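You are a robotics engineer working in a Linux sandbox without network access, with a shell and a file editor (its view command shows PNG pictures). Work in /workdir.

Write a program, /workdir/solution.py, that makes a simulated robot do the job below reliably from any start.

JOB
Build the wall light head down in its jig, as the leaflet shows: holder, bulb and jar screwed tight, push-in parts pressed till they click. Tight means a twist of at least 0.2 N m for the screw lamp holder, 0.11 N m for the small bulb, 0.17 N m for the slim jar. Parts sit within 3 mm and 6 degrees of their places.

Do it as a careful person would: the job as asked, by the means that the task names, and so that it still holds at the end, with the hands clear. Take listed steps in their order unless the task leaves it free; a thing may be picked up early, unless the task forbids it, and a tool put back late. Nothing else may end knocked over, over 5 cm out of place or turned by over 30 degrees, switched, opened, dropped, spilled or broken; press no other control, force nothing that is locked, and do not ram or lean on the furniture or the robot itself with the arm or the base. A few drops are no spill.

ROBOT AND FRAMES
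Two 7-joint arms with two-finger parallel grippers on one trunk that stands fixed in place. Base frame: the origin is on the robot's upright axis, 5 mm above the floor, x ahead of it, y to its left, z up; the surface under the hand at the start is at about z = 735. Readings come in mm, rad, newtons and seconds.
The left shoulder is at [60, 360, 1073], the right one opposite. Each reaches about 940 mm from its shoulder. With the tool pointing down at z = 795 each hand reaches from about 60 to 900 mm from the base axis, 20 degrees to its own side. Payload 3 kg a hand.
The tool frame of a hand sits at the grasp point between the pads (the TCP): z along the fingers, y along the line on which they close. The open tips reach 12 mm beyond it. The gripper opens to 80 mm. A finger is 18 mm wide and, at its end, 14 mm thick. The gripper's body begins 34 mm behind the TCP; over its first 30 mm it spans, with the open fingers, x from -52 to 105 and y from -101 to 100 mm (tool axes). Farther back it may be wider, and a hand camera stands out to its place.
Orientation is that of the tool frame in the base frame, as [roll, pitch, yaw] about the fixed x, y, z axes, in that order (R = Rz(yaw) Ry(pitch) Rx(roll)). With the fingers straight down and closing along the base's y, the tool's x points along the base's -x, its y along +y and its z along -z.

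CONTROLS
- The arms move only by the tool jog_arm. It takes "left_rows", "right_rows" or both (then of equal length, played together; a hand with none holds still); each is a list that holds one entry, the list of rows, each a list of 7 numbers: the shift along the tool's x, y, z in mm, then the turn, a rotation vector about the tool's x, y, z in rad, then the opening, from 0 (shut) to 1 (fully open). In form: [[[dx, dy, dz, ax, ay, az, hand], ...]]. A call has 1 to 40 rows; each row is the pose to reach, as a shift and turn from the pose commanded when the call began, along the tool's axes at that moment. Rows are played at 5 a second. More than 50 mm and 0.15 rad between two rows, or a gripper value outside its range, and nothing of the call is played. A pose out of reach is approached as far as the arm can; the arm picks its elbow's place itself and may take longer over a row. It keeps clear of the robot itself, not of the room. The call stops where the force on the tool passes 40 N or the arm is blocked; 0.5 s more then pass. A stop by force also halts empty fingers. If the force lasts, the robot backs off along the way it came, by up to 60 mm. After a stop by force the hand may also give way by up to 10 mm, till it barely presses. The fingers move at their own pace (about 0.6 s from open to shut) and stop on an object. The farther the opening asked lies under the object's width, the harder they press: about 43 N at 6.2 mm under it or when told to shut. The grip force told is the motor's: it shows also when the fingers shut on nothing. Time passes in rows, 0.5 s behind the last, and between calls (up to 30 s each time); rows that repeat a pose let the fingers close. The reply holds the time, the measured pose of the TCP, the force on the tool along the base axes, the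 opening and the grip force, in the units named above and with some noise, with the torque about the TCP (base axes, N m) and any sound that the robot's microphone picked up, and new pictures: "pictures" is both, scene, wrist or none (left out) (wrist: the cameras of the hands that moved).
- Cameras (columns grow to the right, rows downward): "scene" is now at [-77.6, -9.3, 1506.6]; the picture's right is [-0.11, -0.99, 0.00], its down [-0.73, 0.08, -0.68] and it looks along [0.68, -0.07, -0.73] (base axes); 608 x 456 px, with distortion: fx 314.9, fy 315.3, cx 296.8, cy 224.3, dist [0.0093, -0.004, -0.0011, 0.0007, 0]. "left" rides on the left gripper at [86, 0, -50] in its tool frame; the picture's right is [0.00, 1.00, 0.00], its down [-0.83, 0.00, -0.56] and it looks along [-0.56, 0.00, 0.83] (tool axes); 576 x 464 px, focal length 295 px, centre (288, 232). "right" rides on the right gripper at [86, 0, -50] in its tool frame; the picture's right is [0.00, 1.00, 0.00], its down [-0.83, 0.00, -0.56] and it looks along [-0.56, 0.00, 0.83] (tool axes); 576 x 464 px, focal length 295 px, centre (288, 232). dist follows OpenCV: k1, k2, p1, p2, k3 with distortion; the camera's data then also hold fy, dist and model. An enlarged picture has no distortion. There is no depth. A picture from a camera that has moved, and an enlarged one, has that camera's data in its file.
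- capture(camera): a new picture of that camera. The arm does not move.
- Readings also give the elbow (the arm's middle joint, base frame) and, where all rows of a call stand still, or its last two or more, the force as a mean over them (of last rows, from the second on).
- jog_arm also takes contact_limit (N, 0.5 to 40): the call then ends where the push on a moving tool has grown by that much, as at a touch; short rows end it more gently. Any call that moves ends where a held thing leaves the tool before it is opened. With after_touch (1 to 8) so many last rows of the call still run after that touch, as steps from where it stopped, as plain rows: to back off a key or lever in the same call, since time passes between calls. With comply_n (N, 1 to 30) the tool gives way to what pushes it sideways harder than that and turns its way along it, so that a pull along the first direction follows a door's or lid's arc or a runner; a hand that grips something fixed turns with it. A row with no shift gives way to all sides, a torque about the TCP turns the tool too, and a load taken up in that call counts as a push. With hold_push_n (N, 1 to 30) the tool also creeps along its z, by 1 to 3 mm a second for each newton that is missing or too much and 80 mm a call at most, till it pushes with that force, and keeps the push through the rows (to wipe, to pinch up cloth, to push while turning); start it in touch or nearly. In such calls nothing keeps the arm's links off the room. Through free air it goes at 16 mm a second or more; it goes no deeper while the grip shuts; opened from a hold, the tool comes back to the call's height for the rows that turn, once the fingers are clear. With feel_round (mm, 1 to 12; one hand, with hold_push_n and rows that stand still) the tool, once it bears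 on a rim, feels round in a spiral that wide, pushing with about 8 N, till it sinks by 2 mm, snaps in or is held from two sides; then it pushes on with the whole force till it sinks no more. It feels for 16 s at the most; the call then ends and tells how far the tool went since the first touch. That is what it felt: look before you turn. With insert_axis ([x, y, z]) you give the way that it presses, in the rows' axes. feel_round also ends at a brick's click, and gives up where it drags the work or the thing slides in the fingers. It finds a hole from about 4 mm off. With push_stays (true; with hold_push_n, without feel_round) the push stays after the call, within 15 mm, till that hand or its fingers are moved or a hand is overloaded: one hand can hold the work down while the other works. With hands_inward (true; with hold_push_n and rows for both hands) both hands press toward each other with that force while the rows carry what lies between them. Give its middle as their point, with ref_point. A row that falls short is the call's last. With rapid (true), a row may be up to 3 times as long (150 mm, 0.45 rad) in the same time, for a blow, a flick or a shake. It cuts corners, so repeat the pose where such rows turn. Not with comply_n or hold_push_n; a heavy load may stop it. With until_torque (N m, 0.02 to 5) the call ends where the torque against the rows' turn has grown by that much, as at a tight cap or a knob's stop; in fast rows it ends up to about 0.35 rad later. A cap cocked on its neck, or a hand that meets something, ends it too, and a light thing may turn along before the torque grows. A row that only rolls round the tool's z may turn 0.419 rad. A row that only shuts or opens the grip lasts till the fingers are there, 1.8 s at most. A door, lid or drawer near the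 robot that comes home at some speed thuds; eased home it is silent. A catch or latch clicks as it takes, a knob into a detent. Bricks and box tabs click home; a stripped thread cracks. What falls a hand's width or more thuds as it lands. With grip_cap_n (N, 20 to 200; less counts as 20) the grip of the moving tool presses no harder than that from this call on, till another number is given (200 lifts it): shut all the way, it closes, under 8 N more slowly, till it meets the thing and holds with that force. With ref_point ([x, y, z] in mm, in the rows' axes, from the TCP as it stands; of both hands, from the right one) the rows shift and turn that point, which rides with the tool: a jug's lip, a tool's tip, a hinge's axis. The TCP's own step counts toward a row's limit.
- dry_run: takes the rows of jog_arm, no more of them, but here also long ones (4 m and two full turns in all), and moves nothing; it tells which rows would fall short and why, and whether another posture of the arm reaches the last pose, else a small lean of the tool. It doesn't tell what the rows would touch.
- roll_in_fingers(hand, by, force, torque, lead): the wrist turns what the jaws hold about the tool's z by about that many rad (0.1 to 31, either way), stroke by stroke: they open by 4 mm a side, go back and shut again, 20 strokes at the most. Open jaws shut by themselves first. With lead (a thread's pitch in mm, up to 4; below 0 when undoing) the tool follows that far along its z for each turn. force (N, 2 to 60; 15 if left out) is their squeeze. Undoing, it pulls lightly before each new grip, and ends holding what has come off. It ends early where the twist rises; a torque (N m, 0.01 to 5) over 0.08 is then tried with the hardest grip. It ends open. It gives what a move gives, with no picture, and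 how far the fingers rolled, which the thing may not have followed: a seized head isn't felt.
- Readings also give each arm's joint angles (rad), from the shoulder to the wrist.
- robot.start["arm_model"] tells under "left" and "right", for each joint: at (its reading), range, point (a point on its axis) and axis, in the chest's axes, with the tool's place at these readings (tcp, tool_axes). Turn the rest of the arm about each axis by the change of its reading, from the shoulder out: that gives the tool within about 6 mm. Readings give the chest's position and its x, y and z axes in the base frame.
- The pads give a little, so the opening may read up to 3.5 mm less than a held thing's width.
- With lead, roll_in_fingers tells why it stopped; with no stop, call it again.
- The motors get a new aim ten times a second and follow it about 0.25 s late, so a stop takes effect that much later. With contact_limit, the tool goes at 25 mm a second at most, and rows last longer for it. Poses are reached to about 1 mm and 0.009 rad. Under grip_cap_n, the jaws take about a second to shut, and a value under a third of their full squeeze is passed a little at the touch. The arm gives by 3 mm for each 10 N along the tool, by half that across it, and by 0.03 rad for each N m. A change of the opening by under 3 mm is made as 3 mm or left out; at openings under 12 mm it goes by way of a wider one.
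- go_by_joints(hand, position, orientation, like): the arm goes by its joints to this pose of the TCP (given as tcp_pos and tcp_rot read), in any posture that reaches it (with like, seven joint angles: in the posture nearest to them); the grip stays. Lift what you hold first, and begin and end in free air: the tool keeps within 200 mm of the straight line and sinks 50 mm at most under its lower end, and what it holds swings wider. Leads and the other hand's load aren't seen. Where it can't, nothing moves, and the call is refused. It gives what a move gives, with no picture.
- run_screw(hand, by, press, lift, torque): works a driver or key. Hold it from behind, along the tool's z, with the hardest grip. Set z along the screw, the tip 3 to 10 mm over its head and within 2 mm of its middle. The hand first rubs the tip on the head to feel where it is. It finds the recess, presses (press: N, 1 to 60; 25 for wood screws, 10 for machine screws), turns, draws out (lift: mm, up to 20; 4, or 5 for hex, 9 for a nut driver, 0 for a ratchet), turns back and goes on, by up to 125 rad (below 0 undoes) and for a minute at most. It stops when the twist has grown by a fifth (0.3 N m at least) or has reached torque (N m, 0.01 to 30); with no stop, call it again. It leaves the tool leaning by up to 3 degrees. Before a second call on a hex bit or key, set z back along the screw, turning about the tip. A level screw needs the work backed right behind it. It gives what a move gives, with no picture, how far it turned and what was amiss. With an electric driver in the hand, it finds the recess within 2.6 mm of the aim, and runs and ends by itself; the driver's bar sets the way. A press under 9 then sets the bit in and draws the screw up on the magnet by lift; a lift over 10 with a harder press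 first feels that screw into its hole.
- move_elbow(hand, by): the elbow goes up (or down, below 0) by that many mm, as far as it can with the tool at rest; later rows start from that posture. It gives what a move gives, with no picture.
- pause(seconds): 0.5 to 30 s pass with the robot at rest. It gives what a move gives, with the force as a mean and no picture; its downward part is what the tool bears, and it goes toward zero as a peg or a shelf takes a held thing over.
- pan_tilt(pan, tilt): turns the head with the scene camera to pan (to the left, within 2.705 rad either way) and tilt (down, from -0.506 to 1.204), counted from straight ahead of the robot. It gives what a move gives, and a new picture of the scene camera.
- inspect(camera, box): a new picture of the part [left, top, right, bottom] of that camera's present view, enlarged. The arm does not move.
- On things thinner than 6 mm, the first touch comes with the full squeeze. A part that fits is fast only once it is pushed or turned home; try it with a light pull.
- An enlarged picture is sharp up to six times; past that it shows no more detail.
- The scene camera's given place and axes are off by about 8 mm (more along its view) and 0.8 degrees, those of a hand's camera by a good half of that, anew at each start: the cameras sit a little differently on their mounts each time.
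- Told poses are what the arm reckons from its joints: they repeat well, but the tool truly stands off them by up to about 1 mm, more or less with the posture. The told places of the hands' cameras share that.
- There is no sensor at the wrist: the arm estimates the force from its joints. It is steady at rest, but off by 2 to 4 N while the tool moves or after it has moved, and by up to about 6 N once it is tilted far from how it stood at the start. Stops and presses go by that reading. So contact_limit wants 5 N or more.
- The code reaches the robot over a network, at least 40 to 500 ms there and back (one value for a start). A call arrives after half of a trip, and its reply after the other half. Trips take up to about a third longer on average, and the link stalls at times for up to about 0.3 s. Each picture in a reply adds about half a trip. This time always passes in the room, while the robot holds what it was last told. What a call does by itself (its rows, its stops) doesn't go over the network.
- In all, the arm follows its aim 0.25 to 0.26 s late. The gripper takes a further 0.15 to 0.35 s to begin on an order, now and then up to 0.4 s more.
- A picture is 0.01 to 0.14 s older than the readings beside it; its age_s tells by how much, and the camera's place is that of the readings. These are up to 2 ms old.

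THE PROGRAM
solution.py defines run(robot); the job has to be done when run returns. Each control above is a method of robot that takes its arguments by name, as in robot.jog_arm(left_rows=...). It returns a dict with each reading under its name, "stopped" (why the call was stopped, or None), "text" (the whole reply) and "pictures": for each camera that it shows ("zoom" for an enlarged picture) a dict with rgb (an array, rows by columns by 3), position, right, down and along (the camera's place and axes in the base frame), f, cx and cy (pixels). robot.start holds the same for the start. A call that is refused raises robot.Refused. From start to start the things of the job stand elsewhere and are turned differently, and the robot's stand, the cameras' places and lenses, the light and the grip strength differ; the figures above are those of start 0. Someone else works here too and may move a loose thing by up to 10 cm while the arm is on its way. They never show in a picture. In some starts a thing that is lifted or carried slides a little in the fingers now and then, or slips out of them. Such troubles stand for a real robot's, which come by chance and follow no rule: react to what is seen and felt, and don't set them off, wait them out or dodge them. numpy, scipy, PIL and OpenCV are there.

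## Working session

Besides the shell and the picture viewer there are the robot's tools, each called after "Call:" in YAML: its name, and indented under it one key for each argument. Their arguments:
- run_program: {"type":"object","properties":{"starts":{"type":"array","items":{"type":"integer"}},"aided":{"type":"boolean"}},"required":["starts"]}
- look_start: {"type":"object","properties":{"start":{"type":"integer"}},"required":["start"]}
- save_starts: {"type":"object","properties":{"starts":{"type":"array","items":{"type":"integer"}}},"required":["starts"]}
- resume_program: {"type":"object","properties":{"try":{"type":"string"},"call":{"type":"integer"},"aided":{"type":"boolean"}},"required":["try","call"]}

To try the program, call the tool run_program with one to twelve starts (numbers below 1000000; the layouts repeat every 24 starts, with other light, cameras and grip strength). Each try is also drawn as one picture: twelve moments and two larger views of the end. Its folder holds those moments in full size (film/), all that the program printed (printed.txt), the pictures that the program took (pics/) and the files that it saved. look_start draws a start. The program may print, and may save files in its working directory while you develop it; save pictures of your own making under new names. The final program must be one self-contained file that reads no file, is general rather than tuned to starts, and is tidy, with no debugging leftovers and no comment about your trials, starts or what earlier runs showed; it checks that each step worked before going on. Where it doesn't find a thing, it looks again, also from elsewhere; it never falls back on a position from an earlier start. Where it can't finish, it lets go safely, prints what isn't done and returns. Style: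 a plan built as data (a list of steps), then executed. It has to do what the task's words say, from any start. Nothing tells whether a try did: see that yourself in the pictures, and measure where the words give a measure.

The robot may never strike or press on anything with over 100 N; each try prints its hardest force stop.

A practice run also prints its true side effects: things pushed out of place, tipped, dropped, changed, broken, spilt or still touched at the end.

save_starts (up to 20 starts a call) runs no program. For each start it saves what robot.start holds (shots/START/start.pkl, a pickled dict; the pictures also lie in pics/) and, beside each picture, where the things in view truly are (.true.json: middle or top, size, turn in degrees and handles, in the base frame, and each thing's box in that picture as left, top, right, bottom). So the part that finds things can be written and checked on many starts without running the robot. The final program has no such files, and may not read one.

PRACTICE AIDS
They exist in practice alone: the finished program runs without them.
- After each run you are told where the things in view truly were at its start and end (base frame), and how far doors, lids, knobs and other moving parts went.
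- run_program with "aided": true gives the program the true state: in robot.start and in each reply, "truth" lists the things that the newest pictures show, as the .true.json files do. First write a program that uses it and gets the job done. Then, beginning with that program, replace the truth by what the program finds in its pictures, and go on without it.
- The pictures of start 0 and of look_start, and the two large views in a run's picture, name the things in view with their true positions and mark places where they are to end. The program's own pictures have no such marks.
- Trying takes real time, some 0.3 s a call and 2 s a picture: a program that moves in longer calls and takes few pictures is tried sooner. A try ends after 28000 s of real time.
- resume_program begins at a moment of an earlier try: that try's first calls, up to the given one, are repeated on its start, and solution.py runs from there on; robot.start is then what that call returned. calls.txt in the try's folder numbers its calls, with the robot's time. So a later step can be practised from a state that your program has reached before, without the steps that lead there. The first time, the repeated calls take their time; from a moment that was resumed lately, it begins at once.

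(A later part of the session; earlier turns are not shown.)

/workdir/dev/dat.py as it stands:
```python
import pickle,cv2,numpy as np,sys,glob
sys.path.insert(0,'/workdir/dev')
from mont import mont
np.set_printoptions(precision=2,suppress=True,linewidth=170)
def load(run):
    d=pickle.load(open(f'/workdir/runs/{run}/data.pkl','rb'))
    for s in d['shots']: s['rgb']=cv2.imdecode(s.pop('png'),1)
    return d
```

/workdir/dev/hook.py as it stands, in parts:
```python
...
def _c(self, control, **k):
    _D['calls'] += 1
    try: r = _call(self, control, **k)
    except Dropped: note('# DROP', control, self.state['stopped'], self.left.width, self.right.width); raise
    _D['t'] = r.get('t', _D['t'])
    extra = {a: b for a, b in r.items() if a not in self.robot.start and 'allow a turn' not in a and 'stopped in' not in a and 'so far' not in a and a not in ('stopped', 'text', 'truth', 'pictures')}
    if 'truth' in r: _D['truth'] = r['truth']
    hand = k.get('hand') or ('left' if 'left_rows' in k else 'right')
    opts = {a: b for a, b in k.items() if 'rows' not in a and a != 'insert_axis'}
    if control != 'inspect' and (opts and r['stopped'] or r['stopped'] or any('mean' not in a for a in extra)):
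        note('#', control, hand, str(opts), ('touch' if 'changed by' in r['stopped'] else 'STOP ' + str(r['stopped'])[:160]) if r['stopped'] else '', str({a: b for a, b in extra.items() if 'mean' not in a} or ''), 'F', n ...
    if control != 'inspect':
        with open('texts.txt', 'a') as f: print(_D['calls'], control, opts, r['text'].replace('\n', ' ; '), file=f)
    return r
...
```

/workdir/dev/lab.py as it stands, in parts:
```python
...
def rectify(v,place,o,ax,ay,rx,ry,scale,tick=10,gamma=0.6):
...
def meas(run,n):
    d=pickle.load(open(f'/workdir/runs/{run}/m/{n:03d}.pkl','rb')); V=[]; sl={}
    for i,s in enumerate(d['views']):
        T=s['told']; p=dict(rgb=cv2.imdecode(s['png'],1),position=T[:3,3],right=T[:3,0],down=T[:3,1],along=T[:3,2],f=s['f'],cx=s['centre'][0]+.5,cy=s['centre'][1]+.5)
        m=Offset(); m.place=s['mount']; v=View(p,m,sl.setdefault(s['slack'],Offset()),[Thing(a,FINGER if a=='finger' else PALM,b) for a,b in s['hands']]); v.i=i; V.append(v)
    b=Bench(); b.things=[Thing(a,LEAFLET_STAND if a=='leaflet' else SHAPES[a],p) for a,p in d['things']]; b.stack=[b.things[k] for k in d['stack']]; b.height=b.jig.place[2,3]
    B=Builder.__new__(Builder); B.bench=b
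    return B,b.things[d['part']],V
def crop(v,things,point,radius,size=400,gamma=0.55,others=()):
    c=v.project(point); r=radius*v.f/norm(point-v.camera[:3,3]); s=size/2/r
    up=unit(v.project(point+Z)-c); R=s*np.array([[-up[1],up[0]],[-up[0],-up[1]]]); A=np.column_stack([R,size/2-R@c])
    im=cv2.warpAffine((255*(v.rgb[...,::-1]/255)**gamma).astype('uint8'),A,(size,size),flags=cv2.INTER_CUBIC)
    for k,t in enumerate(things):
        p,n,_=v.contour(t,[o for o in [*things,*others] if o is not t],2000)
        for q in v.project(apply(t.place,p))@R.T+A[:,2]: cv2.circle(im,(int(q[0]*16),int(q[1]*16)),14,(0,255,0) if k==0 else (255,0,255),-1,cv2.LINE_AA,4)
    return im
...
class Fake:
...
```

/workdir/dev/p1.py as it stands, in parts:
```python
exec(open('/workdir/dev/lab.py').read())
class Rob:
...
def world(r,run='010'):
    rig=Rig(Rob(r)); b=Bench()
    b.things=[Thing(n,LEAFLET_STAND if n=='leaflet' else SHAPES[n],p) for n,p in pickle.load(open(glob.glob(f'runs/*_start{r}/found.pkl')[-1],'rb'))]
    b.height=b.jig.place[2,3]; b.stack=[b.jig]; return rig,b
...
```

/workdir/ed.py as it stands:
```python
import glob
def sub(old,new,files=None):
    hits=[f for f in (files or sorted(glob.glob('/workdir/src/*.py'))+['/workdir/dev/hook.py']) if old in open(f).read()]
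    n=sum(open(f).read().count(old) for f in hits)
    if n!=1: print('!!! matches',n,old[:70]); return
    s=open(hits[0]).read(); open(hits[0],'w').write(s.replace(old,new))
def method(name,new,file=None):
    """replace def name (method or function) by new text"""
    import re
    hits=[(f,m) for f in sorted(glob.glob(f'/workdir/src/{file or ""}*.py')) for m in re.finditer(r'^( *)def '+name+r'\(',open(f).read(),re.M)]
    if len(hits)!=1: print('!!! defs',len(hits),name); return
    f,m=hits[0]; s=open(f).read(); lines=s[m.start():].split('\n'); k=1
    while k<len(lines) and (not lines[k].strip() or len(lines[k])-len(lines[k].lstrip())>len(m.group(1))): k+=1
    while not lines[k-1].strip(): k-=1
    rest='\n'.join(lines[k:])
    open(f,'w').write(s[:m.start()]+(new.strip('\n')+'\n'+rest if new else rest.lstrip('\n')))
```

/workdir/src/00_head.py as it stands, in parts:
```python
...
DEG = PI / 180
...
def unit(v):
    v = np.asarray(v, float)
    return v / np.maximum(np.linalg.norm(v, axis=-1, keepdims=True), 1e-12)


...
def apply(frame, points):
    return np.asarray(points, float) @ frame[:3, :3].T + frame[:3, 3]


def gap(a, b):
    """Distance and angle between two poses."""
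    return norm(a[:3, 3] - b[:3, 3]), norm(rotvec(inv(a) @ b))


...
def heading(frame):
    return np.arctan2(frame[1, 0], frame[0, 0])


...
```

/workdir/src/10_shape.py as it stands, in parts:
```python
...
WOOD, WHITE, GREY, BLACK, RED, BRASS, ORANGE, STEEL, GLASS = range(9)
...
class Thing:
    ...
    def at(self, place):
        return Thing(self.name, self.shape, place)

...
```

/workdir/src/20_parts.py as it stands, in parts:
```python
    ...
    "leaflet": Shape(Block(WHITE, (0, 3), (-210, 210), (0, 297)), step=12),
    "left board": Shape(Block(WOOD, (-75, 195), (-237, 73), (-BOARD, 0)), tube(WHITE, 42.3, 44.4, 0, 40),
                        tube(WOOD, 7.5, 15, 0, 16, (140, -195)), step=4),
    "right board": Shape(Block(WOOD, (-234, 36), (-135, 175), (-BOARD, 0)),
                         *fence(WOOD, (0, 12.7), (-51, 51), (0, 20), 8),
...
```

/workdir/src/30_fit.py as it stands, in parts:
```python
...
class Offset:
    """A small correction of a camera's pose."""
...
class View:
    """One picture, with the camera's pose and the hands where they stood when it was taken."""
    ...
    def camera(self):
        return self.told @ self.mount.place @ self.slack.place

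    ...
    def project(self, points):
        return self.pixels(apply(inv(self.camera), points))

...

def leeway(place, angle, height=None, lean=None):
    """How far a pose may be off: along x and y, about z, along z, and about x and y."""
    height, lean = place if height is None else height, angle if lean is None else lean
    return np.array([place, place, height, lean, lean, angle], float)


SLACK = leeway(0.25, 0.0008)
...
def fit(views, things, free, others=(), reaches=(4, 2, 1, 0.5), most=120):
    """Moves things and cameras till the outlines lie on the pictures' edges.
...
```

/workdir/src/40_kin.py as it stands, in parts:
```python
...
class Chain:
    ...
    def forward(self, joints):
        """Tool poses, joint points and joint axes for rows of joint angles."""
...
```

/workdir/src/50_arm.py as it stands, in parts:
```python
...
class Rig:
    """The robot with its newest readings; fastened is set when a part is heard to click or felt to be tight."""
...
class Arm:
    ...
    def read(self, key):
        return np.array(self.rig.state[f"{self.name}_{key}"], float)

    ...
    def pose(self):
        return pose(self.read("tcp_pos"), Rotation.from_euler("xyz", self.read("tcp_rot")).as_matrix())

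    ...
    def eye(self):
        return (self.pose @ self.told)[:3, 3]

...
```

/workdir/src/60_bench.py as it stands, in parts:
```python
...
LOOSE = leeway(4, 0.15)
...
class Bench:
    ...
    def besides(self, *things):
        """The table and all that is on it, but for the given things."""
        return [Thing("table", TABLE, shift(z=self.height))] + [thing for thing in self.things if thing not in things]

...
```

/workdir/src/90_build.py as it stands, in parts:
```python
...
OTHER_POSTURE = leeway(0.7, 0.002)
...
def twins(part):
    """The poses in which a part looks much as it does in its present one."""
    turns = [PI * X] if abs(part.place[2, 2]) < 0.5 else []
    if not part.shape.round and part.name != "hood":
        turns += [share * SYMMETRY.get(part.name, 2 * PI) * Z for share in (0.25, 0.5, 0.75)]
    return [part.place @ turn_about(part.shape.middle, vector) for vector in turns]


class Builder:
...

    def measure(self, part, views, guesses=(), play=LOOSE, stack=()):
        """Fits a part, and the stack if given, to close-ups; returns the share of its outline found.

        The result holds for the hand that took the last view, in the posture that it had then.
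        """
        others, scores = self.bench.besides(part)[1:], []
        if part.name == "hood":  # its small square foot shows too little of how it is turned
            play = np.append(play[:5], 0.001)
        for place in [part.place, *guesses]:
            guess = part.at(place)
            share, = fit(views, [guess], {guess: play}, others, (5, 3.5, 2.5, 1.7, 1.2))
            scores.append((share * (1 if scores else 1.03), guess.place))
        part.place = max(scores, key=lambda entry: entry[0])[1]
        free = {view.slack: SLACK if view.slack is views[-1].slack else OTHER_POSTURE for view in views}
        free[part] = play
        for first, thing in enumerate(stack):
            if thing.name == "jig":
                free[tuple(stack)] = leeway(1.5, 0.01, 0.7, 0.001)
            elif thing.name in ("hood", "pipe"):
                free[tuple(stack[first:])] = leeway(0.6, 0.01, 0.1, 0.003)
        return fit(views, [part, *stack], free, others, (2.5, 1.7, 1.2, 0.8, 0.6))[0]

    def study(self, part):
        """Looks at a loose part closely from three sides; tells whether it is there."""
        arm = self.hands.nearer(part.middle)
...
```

View /workdir/v/a.png

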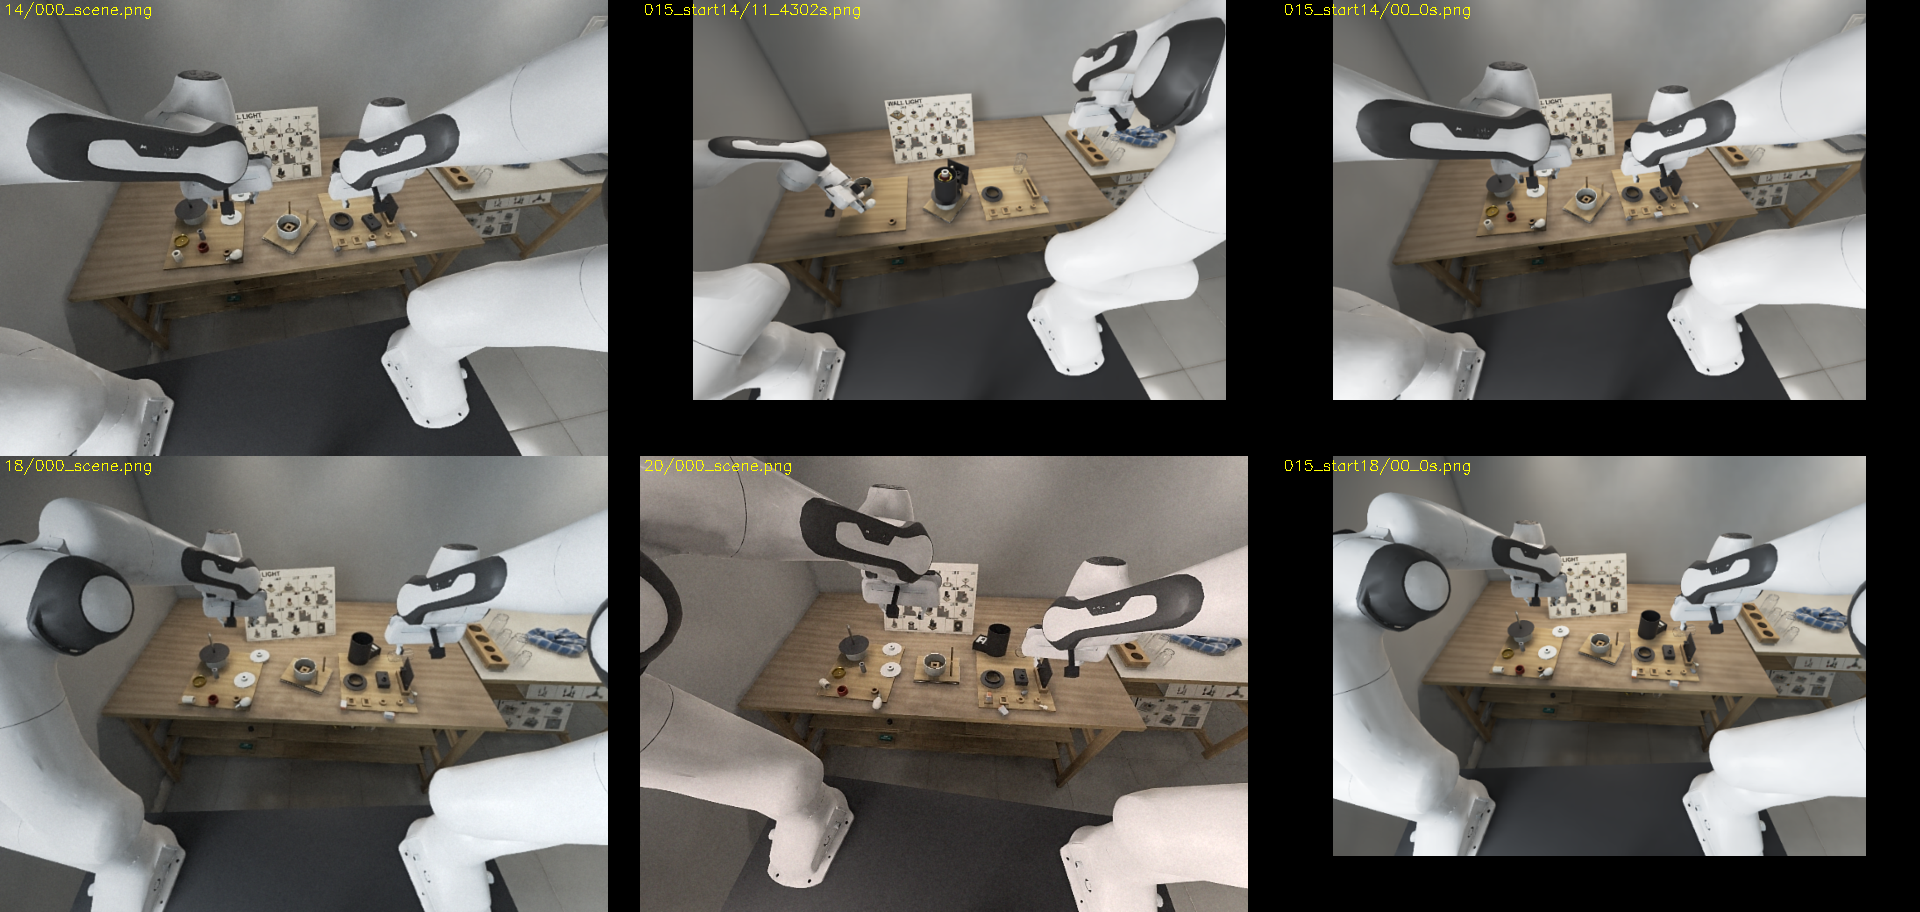

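```bash
cd /workdir && python3 - <<'E'
exec(open('dev/lab.py').read())
j=json.load(open('/workdir/shots/14/pics/000_scene.true.json')); print([t['name'] for t in j['things']])
ims=[]
for r in (14,18,20,0,8,11):
    s=pickle.load(open(f'shots/{r}/start.pkl','rb')); p=s['pictures']['scene']
    v=View(p,Offset(),Offset(),[])
    f=dict((n,pl) for n,pl in pickle.load(open(glob.glob(f'runs/*_start{r}/found.pkl')[-1],'rb')))
    h=f['jig'][2,3]
    im=rectify(v,np.eye(4),(0,0,h),(0,-1,0),(1,0,0),(-1100,900),(0,1300),0.3,tick=200,gamma=0.8)
    cv2.putText(im,str(r),(20,60),0,1,(0,255,0),2); ims.append(im)
for r in range(24):
    g=glob.glob(f'runs/*_start{r}/found.pkl')
    if not g: continue
    f=dict((n,pl) for n,pl in pickle.load(open(sorted(g)[-1],'rb')))
    print(r,*[f"{n} {f[n][:2,3].round()} {heading(f[n])/DEG:.1f}" for n in('jig','leaflet','left board','right board') if n in f])
cv2.imwrite('v/a.png',np.vstack([np.hstack(ims[:3]),np.hstack(ims[3:])]))
E
```

```text
['lamp jig', 'cone hood', 'centring disc', 'centring disc', 'spacer tube', 'drilled lid', 'sealing sleeve', 'bracket pipe', 'wall plate', 'screw lamp holder', 'small bulb', 'slim jar', 'trim collar', 'lever connector', 'lever connector', 'bracket cover']
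0 jig [636.  12.] 42.7 leaflet [920.  -8.] 2.0 left board [739. 345.] -88.8 right board [ 654. -407.] -88.9
1 jig [568. -29.] -87.9 leaflet [824. -12.] 2.2 left board [618. 319.] -87.9 right board [ 557. -456.] -86.6
2 jig [554. -97.] -69.7 leaflet [824. -54.] 1.2 left board [671. 261.] -88.8 right board [ 516. -487.] -93.0
3 jig [575.   2.] -85.5 leaflet [798.  91.] 9.9 left board [609. 352.] -85.4 right board [ 567. -404.] -85.4
4 jig [552. -76.] -148.8 leaflet [ 746. -131.] 2.2 left board [570. 286.] -93.4 right board [ 425. -457.] -93.2
5 jig [656.  60.] -93.7 leaflet [895.   8.] -2.4 left board [741. 402.] -93.6 right board [ 585. -329.] -98.7
6 jig [584. -31.] -143.2 leaflet [785.  75.] -5.0 left board [605. 354.] -89.1 right board [ 536. -403.] -89.0
7 jig [642.  -3.] -18.5 leaflet [788. -88.] 0.4 left board [660. 416.] -90.1 right board [ 541. -344.] -92.0
8 jig [750. 104.] 109.6 leaflet [956.  25.] 1.7 left board [764. 492.] -86.6 right board [ 656. -264.] -90.2
9 jig [576.  39.] 16.3 leaflet [835. 113.] -2.7 left board [616. 365.] -84.3 right board [ 571. -399.] -89.2
10 jig [540.  73.] 86.2 leaflet [826.  36.] 2.4 left board [599. 430.] -83.0 right board [ 576. -318.] -87.4
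11 jig [ 710. -150.] -46.5 leaflet [ 909. -278.] 12.1 left board [756. 215.] -94.7 right board [ 598. -526.] -93.1
12 jig [709. -40.] 107.8 leaflet [894.  53.] -10.6 left board [711. 347.] -87.0 right board [ 619. -408.] -89.2
13 jig [516.  63.] 136.6 leaflet [801.  81.] 2.7 left board [605. 395.] -88.1 right board [ 526. -358.] -88.2
14 jig [547. -94.] -42.2 leaflet [858. -88.] -0.4 left board [692. 264.] -93.9 right board [ 557. -480.] -91.4
15 jig [621. -21.] 93.6 leaflet [815.  90.] 2.1 left board [621. 355.] -88.7 right board [ 547. -434.] -84.8
16 jig [491. -91.] -126.4 leaflet [ 748. -281.] -2.0 left board [607. 212.] -97.0 right board [ 415. -520.] -96.9
18 jig [675. -58.] -115.6 leaflet [924. -10.] 5.2 left board [761. 311.] -98.1 right board [ 610. -431.] -95.1
19 jig [497.  78.] -23.6 leaflet [796. 100.] 5.9 left board [575. 419.] -84.5 right board [ 557. -362.] -81.3
20 jig [627. 128.] -86.0 leaflet [871. 197.] 2.8 left board [677. 476.] -89.8 right board [ 615. -278.] -85.9
```

View /workdir/v/a.png

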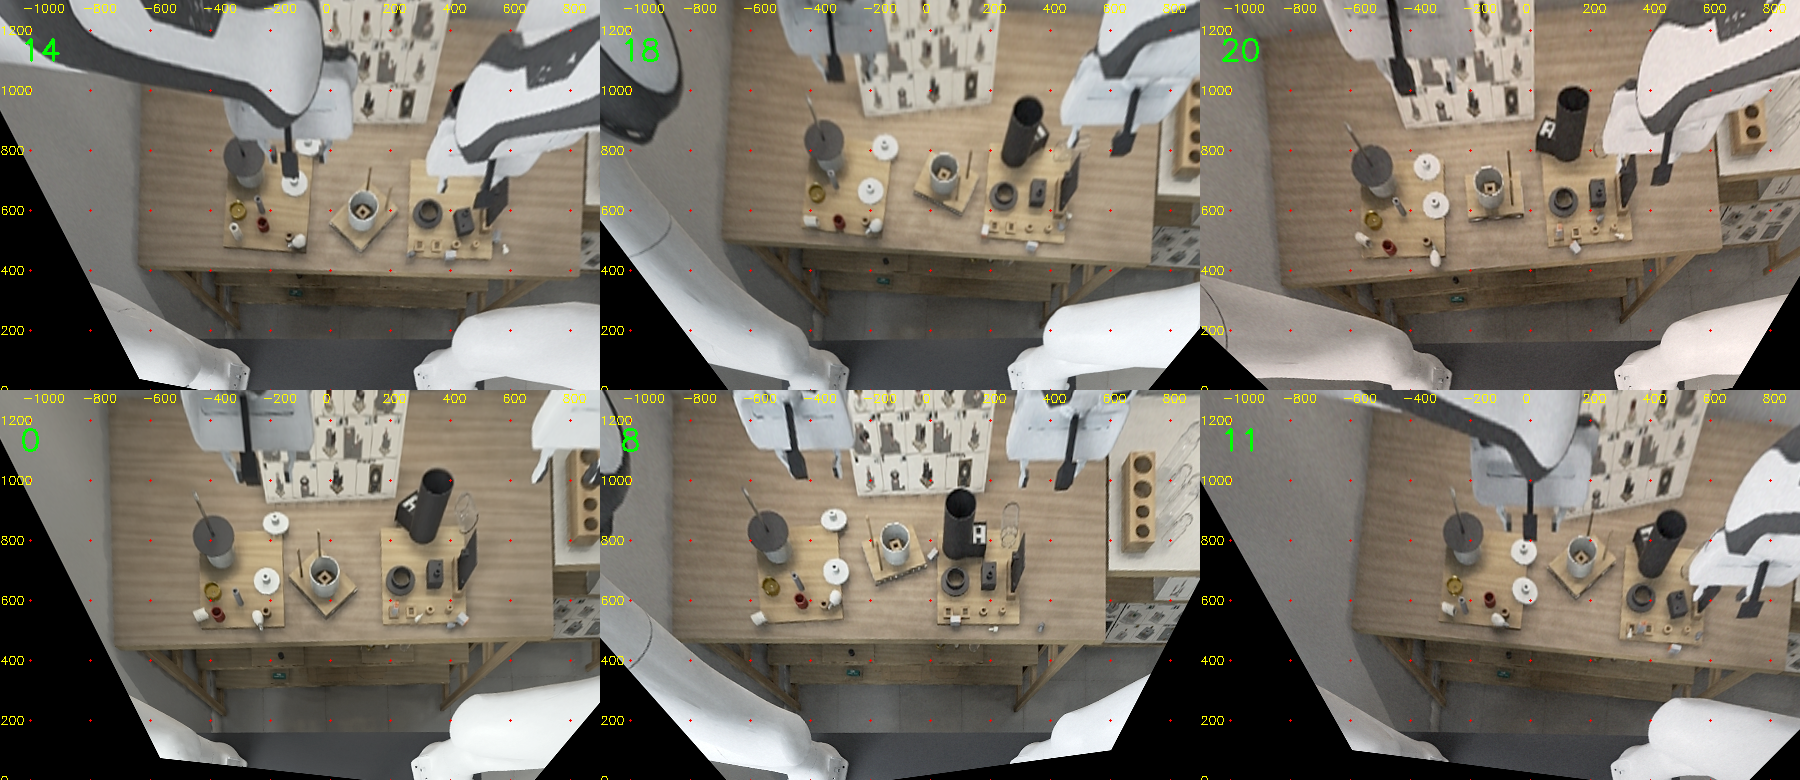

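```bash
cd /workdir && sed -n 2855,2860p runs/015_start14/calls.txt | cut -c1-300; python3 - <<'E'
exec(open('dev/lab.py').read())
r=Rig(Fake(0)); out=[]
for f in sorted(glob.glob('runs/015*/texts.txt')):
    js={'left':[],'right':[]}; ts=[]
    for l in open(f):
        if 'left_joint' not in l: continue
        ts.append(float(re.search(r' t: ([\d.]+)',l)[1]))
        for h in js: js[h].append(eval(re.search(h+r'_joint angles: (\[[^]]*\])',l)[1]))
    for a in r.arms:
        T,p,_=a.chain.forward(np.array(js[a.name])); n=unit(np.cross(Z,p[:,5]-p[:,1])); d=((p[:,3]-p[:,1])*n).sum(1)*a.side
        dd=np.diff(d); k=np.abs(dd).argsort()[-3:]
        print(f[5:-10],a.name,'d',np.percentile(d,[0,5,50,95,100]).round(),'jumps',[(round(dd[i]),round(gap(T[i],T[i+1])[0]),round(gap(T[i],T[i+1])[1],1)) for i in k], 'wrist y max',(a.side*p[:,5,1]).max().round(),'tcp',(a.side*T[:,1,3]).max().round())
E
```

```text
2855 4283.9 s jog_arm
2856 4285.8 s jog_arm
2857 4287.7 s jog_arm
2858 4288.8 s dry_run
2859 4293.8 s jog_arm
2860 4294.7 s dry_run
015_start14 left d [-56.  -7.  16.  44. 188.] jumps [(-75, 85, 1.6), (78, 2, 3.0), (105, 128, 1.3)] wrist y max 487.0 tcp 430.0
015_start14 right d [-171.  -50.    4.   45.   98.] jumps [(189, 173, 1.5), (189, 174, 1.5), (189, 174, 1.5)] wrist y max 714.0 tcp 640.0
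015_start15 left d [-51. -10.  13.  57. 100.] jumps [(79, 720, 2.1), (-83, 133, 2.5), (95, 70, 0.7)] wrist y max 632.0 tcp 500.0
015_start15 right d [-48. -16.   9.  40.  84.] jumps [(76, 748, 1.6), (-84, 219, 1.0), (-85, 768, 0.6)] wrist y max 600.0 tcp 546.0
015_start16 left d [-64.  -6.  14.  64. 104.] jumps [(-67, 438, 1.6), (-74, 190, 1.5), (75, 755, 1.6)] wrist y max 504.0 tcp 431.0
015_start16 right d [-253.  -29.   22.  145.  232.] jumps [(-209, 818, 1.9), (-293, 75, 1.4), (328, 268, 2.1)] wrist y max 816.0 tcp 693.0
015_start18 left d [-203. -123.   34.  134.  202.] jumps [(-238, 216, 1.5), (-239, 492, 2.3), (356, 218, 1.5)] wrist y max 524.0 tcp 465.0
015_start18 right d [-102.  -59.   -2.   40.   97.] jumps [(-65, 314, 0.9), (-68, 795, 1.6), (102, 751, 2.7)] wrist y max 650.0 tcp 582.0
015_start19 left d [-112.   -1.   25.  142.  189.] jumps [(-127, 278, 0.9), (-135, 562, 2.7), (159, 102, 1.8)] wrist y max 708.0 tcp 600.0
015_start19 right d [-66. -23.  26. 226. 262.] jumps [(180, 166, 1.8), (181, 425, 1.1), (-214, 420, 1.6)] wrist y max 608.0 tcp 444.0
015_start20 left d [-80. -28.  -5.  50. 127.] jumps [(90, 463, 1.6), (102, 666, 1.2), (-114, 745, 1.6)] wrist y max 675.0 tcp 650.0
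015_start20 right d [-54. -15.   3.  43.  63.] jumps [(59, 398, 1.6), (66, 448, 0.9), (68, 105, 2.0)] wrist y max 433.0 tcp 401.0
```

```bash
cd /workdir && ./tr 015; ./lg 015_start16 14 | head -24; ./lg 015_start19 8 | head -50
```

```text
start14 0hood insert:hood slipped out of left hand, probe x19, insert:hood caught on its way in | 8conn THUD, THUD, THUD, THUD, let_go:left hand fell short: None | 9conn pick_up:there is no way to take connector x4 | 11grom locate:grommet was not found x4 | 12plat probe x3, drive_home x12 | 13pin drive_home | 14bulb pass_on:left hand fell short: arm was blocked (forearm on something outside) x4, CRASH
start15 0hood F40 | 3disc insert:disc slipped out of left hand | 6slee take:sleeve is no longer where it was | 9conn pick_up:there is no way to take connector x4 | 11grom lay_down, WOULD MEET, probe x2 | 12plat pick_up:plate slipped out of right hand, probe x2, drive_home x11, F42 x3 | 13pin pick_up:there is no way to take pin x4 | 14bulb WOULD MEET | 16coll drive_home x12
start16 8conn lay_down | 9conn pick_up:there is no way to take connector x4 | 10cove WOULD MEET x2, drive_home | 12plat drive_home x12, F41 | 13pin pick_up:there is no way to take pin x4 | 14bulb take:arms are in each other's way x4, THUD, THUD | 15jar THUD, drive_home x9 | 16coll drive_home x12
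start18 4lid F50 | 9conn pick_up:there is no way to take connector x4 | 11grom lay_down, take:grommet is no longer where it was, probe x2 | 12plat drive_home x12 | 13pin pick_up:there is no way to take pin x4 | 16coll drive_home x12, F71, drive_home:right hand fell short: limit at 71 N, F90, drive_home:right hand fell short: limit at 90 N, F63, drive_home:right hand fell short: limit at 63 N
start19 1disc pick_up:disc slipped out of left hand | 3disc pick_up:disc slipped out of left hand | 6slee line_up:sleeve does not show in hand x4 | 8conn probe x28, insert:connector caught on its way in x4, THUD, THUD | 12plat drive_home x12 | 13pin pick_up:there is no way to take pin x4 | 16coll drive_home x12
start20 6slee F42 | 9conn pick_up:there is no way to take connector x4 | 12plat drive_home x12 | 13pin lay_down, drive_home x2 | 16coll drive_home x6, F69, drive_home:left hand fell short: limit at 69 N, F58, drive_home:left hand fell short: limit at 58 N, F61, drive_home:left hand fell short: limit at 61 N, F65, drive_home:left hand fell short: limit at 65 N
1053 ===== step 14 bulb t=1654 cpu=311
1064 m092 bulb 3 share 0.83 moved [-6.5 1.4 -0.1] 0.2deg truth err [0.3 0.3 0.2] tilt 89.9/90
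1064 pick -> (4.85 right <416.6 134.4 766.9|-14.5 3.9 -14.4> (G(w13.4 t-90 z7) 27.40 <0.0 0.0 0.0|0.0 0.0 0.0> 3.54))
1067 m093 bulb 1 share 0.78 moved [-0.4 0.9 0.8] 0.4deg truth err [-0. 1.2 1. ] tilt 89.5/90
1070 grip right 0.00 -> 12.20 33.40
1071 hand_over -> (1.20 right <511.4 240.0 844.6|46.6 22.3 -115.4> G(w31.2 t-0 z46))
1071 pass_on (1.20 right <511.4 240.0 844.6|46.6 22.3 -115.4> G(w31.2 t-0 z46))
1077 m094 bulb 2 share 0.77 moved [ 0. -1. 0.2] 0.7deg truth err [-0.6 -1. 0. ] tilt 51.4/51
1077 TROUBLE take the arms are in each other's way
1077 hand_over -> (1.20 right <511.4 240.0 844.6|46.7 22.3 -116.0> G(w31.2 t-0 z46))
1077 pass_on (1.20 right <511.4 240.0 844.6|46.7 22.3 -116.0> G(w31.2 t-0 z46))
1083 m095 bulb 2 share 0.78 moved [-0.3 0.2 0.3] 0.1deg truth err [-0.6 -0.5 -0.2] tilt 51.6/51
1083 TROUBLE take the arms are in each other's way
1083 hand_over -> (1.20 right <511.4 240.0 844.6|46.6 22.3 -115.9> G(w31.2 t-0 z46))
1083 pass_on (1.20 right <511.4 240.0 844.6|46.6 22.3 -115.9> G(w31.2 t-0 z46))
1089 m096 bulb 2 share 0.78 moved [0.2 0.2 0.6] 0.1deg truth err [-0.8 -0.2 -0. ] tilt 51.7/52
1089 TROUBLE take the arms are in each other's way
1089 hand_over -> (1.20 right <511.4 240.0 844.6|46.6 22.3 -115.8> G(w31.2 t-0 z46))
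1089 pass_on (1.20 right <511.4 240.0 844.6|46.6 22.3 -115.8> G(w31.2 t-0 z46))
1095 m097 bulb 2 share 0.77 moved [ 0.5 -0. 0. ] 0.1deg truth err [-0.8 -0.3 -0.4] tilt 51.6/52
1095 TROUBLE take the arms are in each other's way
1095 TROUBLE carry_out the arms are in each other's way
1095 SKIPPED the arms are in each other's way
1098 grip right 80 -> 80.00 0.10
597 ===== step 8 connector t=956 cpu=227
597 pick -> (18.89 right <472.9 -251.8 759.1|-9.2 11.9 -140.4> (G(w20 t104 z-3) 25.00 <0.0 0.0 0.0|0.0 0.0 0.0> -0.68))
597 pick -> (9.65 right <470.8 -253.5 755.9|-0.1 0.9 -166.4> (G(w20 t90 z-0) 44.91 <0.0 0.0 0.0|0.0 0.0 25.8> 2.24))
597 pick -> (10.59 left <404.5 -127.1 753.4|0.5 -1.0 -163.0> (G(w14 t-90 z6) 28.00 <0.0 0.0 0.0|0.0 0.0 0.0> 1.44))
597 pick -> (7.74 right <404.1 -125.9 753.3|-11.6 -4.7 -163.0> (G(w14 t-90 z6) 32.37 <0.0 1.3 0.1|12.6 0.0 0.0> 4.00))
608 m053 connector 3 share 0.73 moved [-0.2 0.3 -0.1] 177.2deg truth err [-1. -0.5 1.1] tilt 89.9/90
608 pick -> (9.42 right <428.2 -120.2 753.2|-3.5 14.0 14.5> (G(w14 t-104 z3) 19.00 <0.0 0.0 0.0|0.0 0.0 0.0> 2.68))
608 pick -> (7.68 right <425.4 -119.5 753.4|-12.1 -3.0 14.4> (G(w14 t-90 z6) 32.37 <0.0 -1.3 0.1|-12.6 0.0 0.0> 4.00))
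611 m054 connector 1 share 0.82 moved [0.2 1. 1. ] 0.3deg truth err [-0.8 0.4 2.1] tilt 89.8/90
616 grip right 0 -> 13.30 42.00
617 hand_over -> (3.61 right <377.1 -240.0 843.0|46.6 22.3 -135.7> G(w20 t-24 z37))
617 pass_on (3.61 right <377.1 -240.0 843.0|46.6 22.3 -135.7> G(w20 t-24 z37))
623 m055 connector 2 share 0.76 moved [1. 0.6 0.6] 1.3deg truth err [0.4 1.8 0.4] tilt 67.1/112
626 m056 connector 3 share 0.64 moved [0.4 0.9 0.1] 0.1deg truth err [0.8 1.7 0.6] tilt 67.1/112
630 grip left 0 -> 18.90 41.90
631 grip right 22 -> 22.20 0.00
632 insert connector (0.13 left <569.0 64.0 861.7|9.1 22.3 -23.5> 0.00)
640 m057 connector 4 share 0.69 moved [ 0.1 -0.3 0.4] 0.7deg truth err [-0.2 -0.3 2.1] tilt 0.5/179
645 m058 connector 4 share 0.67 moved [ 0.4 -0.1 0.6] 0.6deg truth err [ 0.2 -0.2 1.8] tilt 0.9/180
645 lower connector left 0.00
648 # jog_arm left {'contact_limit': 7} touch F [-1.8 -1.4 1.6] w 18.90
648 probed <0.1 0.4 9.1|0.1 0.1 -0.1>
652 # jog_arm left {'contact_limit': 7} touch F [-1.6 -1.5 2.2] w 18.90
652 probed <0.8 -0.2 9.1|0.1 0.2 -0.1>
654 # jog_arm left {'contact_limit': 7} touch F [-0.9 -1.5 1.6] w 18.90
654 probed <1.1 1.6 8.8|-0.0 -0.5 -0.1>
659 # jog_arm left {'contact_limit': 7} touch F [-1.6 0.2 1.1] w 18.90
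659 probed <-0.9 1.4 9.1|-0.2 -0.0 -0.1>
664 # jog_arm left {'contact_limit': 7} touch F [-1.2 -0.5 3. ] w 18.90
664 probed <-1.6 0.4 9.1|0.3 0.2 -0.0>
666 # jog_arm left {'contact_limit': 7} touch F [-2. -1.1 1.4] w 18.90
666 probed <-0.2 -1.0 9.0|-0.2 -0.0 -0.1>
668 # jog_arm left {'contact_limit': 7} touch F [-2.4 -0.8 1. ] w 18.90
668 probed <0.5 -0.5 8.9|-0.1 -0.2 -0.1>
669 TROUBLE insert the connector caught on its way in
669 insert connector (0.34 left <568.1 64.5 860.4|8.8 22.8 -23.4> 0.00)
677 m059 connector 4 share 0.67 moved [-0.7 0.1 -0.5] 0.4deg truth err [0.2 0.3 1.9] tilt 0.6/180
682 m060 connector 4 share 0.69 moved [ 0.5 -0.1 0.2] 0.8deg truth err [ 0.5 -0.2 2.6] tilt 0.9/180
682 lower connector left 0.00
687 # jog_arm left {'contact_limit': 7} touch F [-0.9 -0.7 2.4] w 18.90
687 probed <-0.2 -0.0 8.7|0.1 0.1 -0.2>
692 # jog_arm left {'contact_limit': 7} touch F [-2.7 -0.9 0.7] w 18.90
692 probed <1.3 0.6 8.9|0.1 0.1 -0.1>
697 # jog_arm left {'contact_limit': 7} touch F [-1.9 -1.3 0.4] w 18.90
697 probed <0.9 1.2 8.8|0.1 -0.2 0.1>
699 # jog_arm left {'contact_limit': 7} touch F [-1.5 -1.1 0.3] w 18.90
699 probed <-1.2 1.1 11.7|-0.2 0.2 0.1>
704 # jog_arm left {'contact_limit': 7} touch F [-1.3 -0.9 1.4] w 18.90
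704 probed <-1.8 -0.1 11.8|-0.2 0.3 -0.4>
707 # jog_arm left {'contact_limit': 7} touch F [ 0.4 -0.9 1.7] w 18.90
```

```bash
cd /workdir && sed -n 1,110p src/35_search.py; python3 - <<'E'
exec(open('dev/lab.py').read())
B,p,V=meas('015_start19',53)
ims=[]
for pl in [p.place,*twins(p)]:
    g=p.at(pl); s,=fit(V,[g],{g:LOOSE},B.bench.besides(p)[1:],(5,3.5,2.5,1.7,1.2)); print(round(s,3), g.place[:3,2].round(2))
    if len(ims)<2: ims.append(np.hstack([crop(v,[g],g.middle,26,330,0.9) for v in V]))
cv2.imwrite('v/a.png',np.vstack(ims))
E
```

```text
# ---------------------------------------------------------------- searching pictures for a shape

BEARINGS = 8


def ramp(value, zero, one):
    return np.clip((value - zero) / (one - zero), 0, 1)


def square(size):
    return np.ones((int(size) | 1,) * 2, np.uint8)


class Clues:
    """How well each spot of an overview suits each colour and each direction of edge."""

    def __init__(self, view):
        self.view = view
        red, green, blue = cv2.split(np.log(cv2.GaussianBlur(view.rgb.astype(np.float32), (0, 0), 1.3) + 8))
        tones = cv2.merge([green, red - green, green - blue])[::2, ::2]
        warm = tones[(tones[..., 1] > 0.04) & (tones[..., 2] > 0.08)]
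        light, redness, yellowness = cv2.split(tones - np.median(warm[::7] if len(warm) else tones[0], axis=0))
        self.warmth = redness + yellowness
        plain = ramp(self.warmth, -0.09, -0.19)
        colours = {WHITE: ramp(self.warmth, -0.05, -0.15) * ramp(light, -0.7, -0.2), STEEL: plain,
                   GREY: plain * ramp(light, 0.55, 0.3),
                   BLACK: np.maximum(plain * ramp(light, 0.25, 0), ramp(light, -1, -1.4)),
                   RED: ramp(redness - yellowness, 0.25, 0.45), BRASS: ramp(yellowness - redness, 0.14, 0.24),
                   ORANGE: ramp(np.minimum(redness, yellowness), 0.08, 0.2)}
        colours[WOOD] = colours[GLASS] = 1 - np.max(list(colours.values()), axis=0)
        self.colours = np.array([255 * colours[key] for key in sorted(colours)], np.uint8)
        slopes = [cv2.Sobel(tone, -1, 1, 0) + 1j * cv2.Sobel(tone, -1, 0, 1)
                  for tone in (1.6 * green, 5 * cv2.GaussianBlur(red - blue, (0, 0), 1.5))]
        squared = sum(slope ** 2 for slope in slopes)
        power = np.abs(squared) + 1e-9
        strength = power ** 2 / (power ** 2 + max(14 * np.median(power[::4, ::4]), 0.02) ** 2)
        self.edges = {0: [np.uint8(255 * strength * ramp(np.real(squared * np.exp(-2j * PI * k / BEARINGS)) / power,
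                                                         0.65, 0.88)) for k in range(BEARINGS)]}
        self.table = self.free = self.table_top()

    def table_top(self):
        """The hull of the large patches of wood."""
        wood = cv2.erode(np.uint8(self.colours[WOOD, ::4, ::4] > 200), square(3))
        patches = cv2.findContours(wood, cv2.RETR_EXTERNAL, cv2.CHAIN_APPROX_SIMPLE)[0]
        large = [patch for patch in patches if cv2.contourArea(patch) > 0.02 * wood.size]
        top = np.zeros_like(wood)
        if large:
            cv2.fillConvexPoly(top, cv2.convexHull(np.vstack(large)), 1)
        return cv2.dilate(top, square(3))[None]

    def near_edges(self, level):
        """For each direction, the strongest edge round each spot, in a picture shrunk by 2 ** level."""
        if level not in self.edges:
            size = 2 ** level
            self.edges[level] = np.array([cv2.blur(cv2.dilate(cv2.blur(edges, (3, 3)), square(1.5 * size)),
                                                   (size + 1, size + 1))[::size, ::size] for edges in self.edges[0]])
        return self.edges[level]

    def uncovered(self, things, height):
        """Where a level plane shows between the things and the hands, in a picture shrunk by 8."""
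        grid = np.stack(np.meshgrid(*(np.arange(0, side, 8) for side in self.view.size)), axis=-1)
        return np.uint8(self.view.sees(self.view.on_level(grid.reshape(-1, 2), height), things)).reshape(grid.shape[:2])

    def leave_out(self, things, height):
        self.free = cv2.erode(self.uncovered(things, height), square(3), borderValue=0) & self.table

    def mark_glass(self, boards, height):
        """Glass shows as a patch less warm than the table or the board behind it."""
        bare = self.uncovered(boards, height)
        shown = self.free[0] > 0
        board, table = (np.median([0, *self.warmth[::4, ::4][shown & (bare == kind)]]) for kind in (0, 1))
        usual = cv2.resize(np.where(bare, table, board), self.warmth.shape[::-1])
        self.colours[GLASS] = 255 * ramp(cv2.blur(self.warmth, (3, 3)) - usual, -0.015, -0.05)

    def read(self, maps, layers, pixels):
        scale = round(self.view.size[0] / maps.shape[2])
        column = np.clip((pixels[..., 0] / scale + 0.5).astype(int), 0, maps.shape[2] - 1)
        row = np.clip((pixels[..., 1] / scale + 0.5).astype(int), 0, maps.shape[1] - 1)
        return maps[layers, row, column]

    def loose(self, colour, pixels):
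        """How far pixels on the table show a colour that no known thing accounts for."""
        return self.read(self.colours, colour, pixels) / 255 * self.read(self.free, 0, pixels)

    def tally(self, shape, place, shifts, tolerance):
        """For each shift of a shape: outline found, outline in sight, colour found, colour in sight."""
        view = self.view
        local = inv(view.camera) @ place
        outline, tangents, skin, colours = shape.looks(inv(local)[:3, 3])
        shifts = (shifts @ view.camera[:3, :3]).astype(np.float32)[:, None]
        run = view.pixels(apply(local, outline + tangents)) - view.pixels(apply(local, outline))
        bearings = np.round(np.arctan2(run[:, 0], -run[:, 1]) / PI * BEARINGS).astype(int) % BEARINGS
        level = int(np.clip(np.round(np.log2(1.3 * tolerance * view.f / max(local[2, 3], 50))), 1, 5))
        sums = []
        for points, maps, layers in ((outline, self.near_edges(level), bearings), (skin, self.colours, colours)):
            pixels = view.pixels(apply(local, points).astype(np.float32) + shifts)
            free = self.read(self.free, 0, pixels)
            sums += [(self.read(maps, layers, pixels) * free).mean(axis=1) / 255, free.mean(axis=1)]
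        return np.array(sums)

    def overlap(self, thing, others):
        """The area where a thing's colours show within its silhouette, and that of both taken together."""
        view, shape = self.view, thing.shape
        local = inv(view.camera) @ thing.place
        grain = max(apply(local, shape.middle)[2], 50) / view.f
        corners = view.pixels(apply(local, shape.points[::5]))
        low, high = np.clip([corners.min(axis=0) - 10 / grain, corners.max(axis=0) + 10 / grain], 0, view.size)
        step = max(2, shape.radius / grain / 30)
0.535 [0.97 0.25 0.02]
0.585 [-0.97 -0.25  0.01]
0.268 [0.95 0.3  0.04]
0.225 [0.98 0.2  0.08]
0.184 [0.98 0.16 0.07]
```

View /workdir/v/a.png

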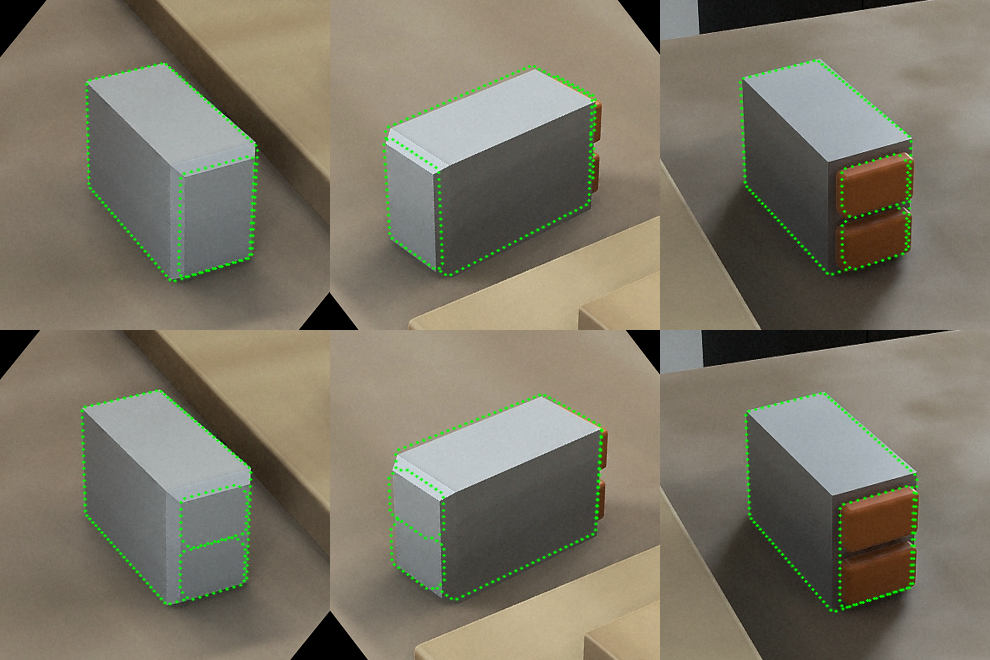

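```bash
cd /workdir && python3 - <<'E'
from ed import *
method('measure','''
    def measure(self, part, views, guesses=(), play=LOOSE, stack=()):
        """Fits a part, and the stack if given, to close-ups; returns the share of its outline found.

        The result holds for the hand that took the last view, in the posture that it had then.
        """
        others, scores = [thing for thing in self.bench.things if thing is not part], []
        free = {view.slack: SLACK if view.slack is views[-1].slack else OTHER_POSTURE for view in views}
        if part.name == "hood":  # its small square foot shows too little of how it is turned
            play = np.append(play[:5], 0.001)
        for place in [part.place, *guesses]:
            guess = part.at(place)
            share, = fit(views, [guess], {**free, guess: play}, others, (5, 3.5, 2.5, 1.7, 1.2, 0.8))
            scores.append(((share + orange_found(views, guess)) * (1 if scores else 1.03), guess.place))
            for slack in free:
                slack.place = pose()
        part.place, free[part] = max(scores, key=lambda entry: entry[0])[1], play
        for first, thing in enumerate(stack):
            if thing.name == "jig":
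                free[tuple(stack)] = leeway(1.5, 0.01, 0.7, 0.001)
            elif thing.name in ("hood", "pipe"):
                free[tuple(stack[first:])] = leeway(0.6, 0.01, 0.1, 0.003)
        return fit(views, [part, *stack], free, others, (2.5, 1.7, 1.2, 0.8, 0.6))[0]
''')
sub('''def leeway(''','''def orange_found(views, thing):
    """How red the pictures are where a thing is orange, which tells its two ends apart."""
    points = apply(thing.place, thing.shape.skin[thing.shape.skin[:, 6] == ORANGE, :3])
    if not views or not len(points):
        return 0.0
    red, _, blue = np.vstack([cv2.remap(view.rgb, view.project(points)[None].astype(np.float32), None, cv2.INTER_LINEAR)[0]
                              for view in views]).T + 10.0
    return np.mean((red - blue) / (red + blue))


def leeway(''')
E
cat > dev/t1.py <<'E'
exec(open('/workdir/dev/lab.py').read())
import collections
res=collections.defaultdict(list)
for f in sorted(glob.glob('runs/01[035]*/log.txt'))[int(sys.argv[1])::2]:
    run=f.split('/')[1]; t=open(f).read()
    for m in re.finditer(r'study (\w+)\n(?:.*(?:watch|res).*\n)*.* m(\d+) \1 3',t):
        if m[1] in('spacer','sleeve','disc','hood','lid','collar'): continue
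        B,p,V=meas(run,int(m[2]))
        if not twins(p): continue
        free={v.slack: SLACK if v.slack is V[-1].slack else OTHER_POSTURE for v in V}; sc=[]
        for pl in [p.place,*twins(p)]:
            g=p.at(pl); s,=fit(V,[g],{**free,g:LOOSE},[t for t in B.bench.things if t is not p],(5,3.5,2.5,1.7,1.2,.8)); sc.append(s+orange_found(V,g))
            for s in free: s.place=pose()
        res[m[1]].append(f'{100*sc[0]:.0f}/{100*max(sc[1:]):.0f}'+(f'({run[1:3]}s{run[9:]}m{m[2]})' if sc[0]<1.1*max(sc[1:]) else ''))
for k,v in res.items(): print(k,*v)
E
python3 dev/t1.py 0 & python3 dev/t1.py 1; wait
```

```text
holder 92/83 76/82(15s20m026)
holder 92/86(13s12m026) 81/80(15s16m026) 90/79
pipe 84/9 88/7 84/9
connector 101/77 101/72 101/66 101/73 102/73 98/69 106/83 104/72 67/95(15s16m054) 66/107(15s16m055) 94/69 93/72 76/73(15s19m065)
cover 81/65 78/60 75/60
grommet 11/18(15s14m062) 66/49 68/53
plate 80/14 79/17 79/15
pin 85/32 82/23 85/31 85/32 85/26
bulb 78/10 80/10
jar 60/45
```

```bash
cd /workdir && grep -hE "m026 holder" runs/015_start{16,20}/log.txt runs/013_start12/log.txt; python3 - <<'E'
exec(open('dev/lab.py').read())
ims=[]
for run in('015_start16','015_start20'):
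    B,p,V=meas(run,26); B.measure(p,V,twins(p)); print(p.place[:3,2].round(2),[round(unit(v.camera[:3,3]-p.middle)@p.place[:3,2],2) for v in V])
    ims.append(np.hstack([crop(v,[p],p.middle,28,330,1.0) for v in V]))
cv2.imwrite('v/a.png',np.vstack(ims))
E
```

```text
 367     m026 holder 3 share 0.87 moved [ 1.1 -0.9  0.3] 1.2deg truth err [ 0.3 -0.   0.1] tilt 89.8/90
 365     m026 holder 3 share 0.89 moved [-1.8  0.5 -0.3] 178.7deg truth err [ 0.3 -0.1 -0.3] tilt 90.1/90
 298     m026 holder 3 share 0.92 moved [ 2.6 -2.8  0.8] 0.8deg truth err [ 0.3 -0.2  0.5] tilt 89.8/90
[-0.61 -0.79  0.  ] [np.float64(0.84), np.float64(-0.69), np.float64(-0.36)]
[-0.59 -0.81 -0.  ] [np.float64(0.69), np.float64(-0.85), np.float64(0.36)]
```

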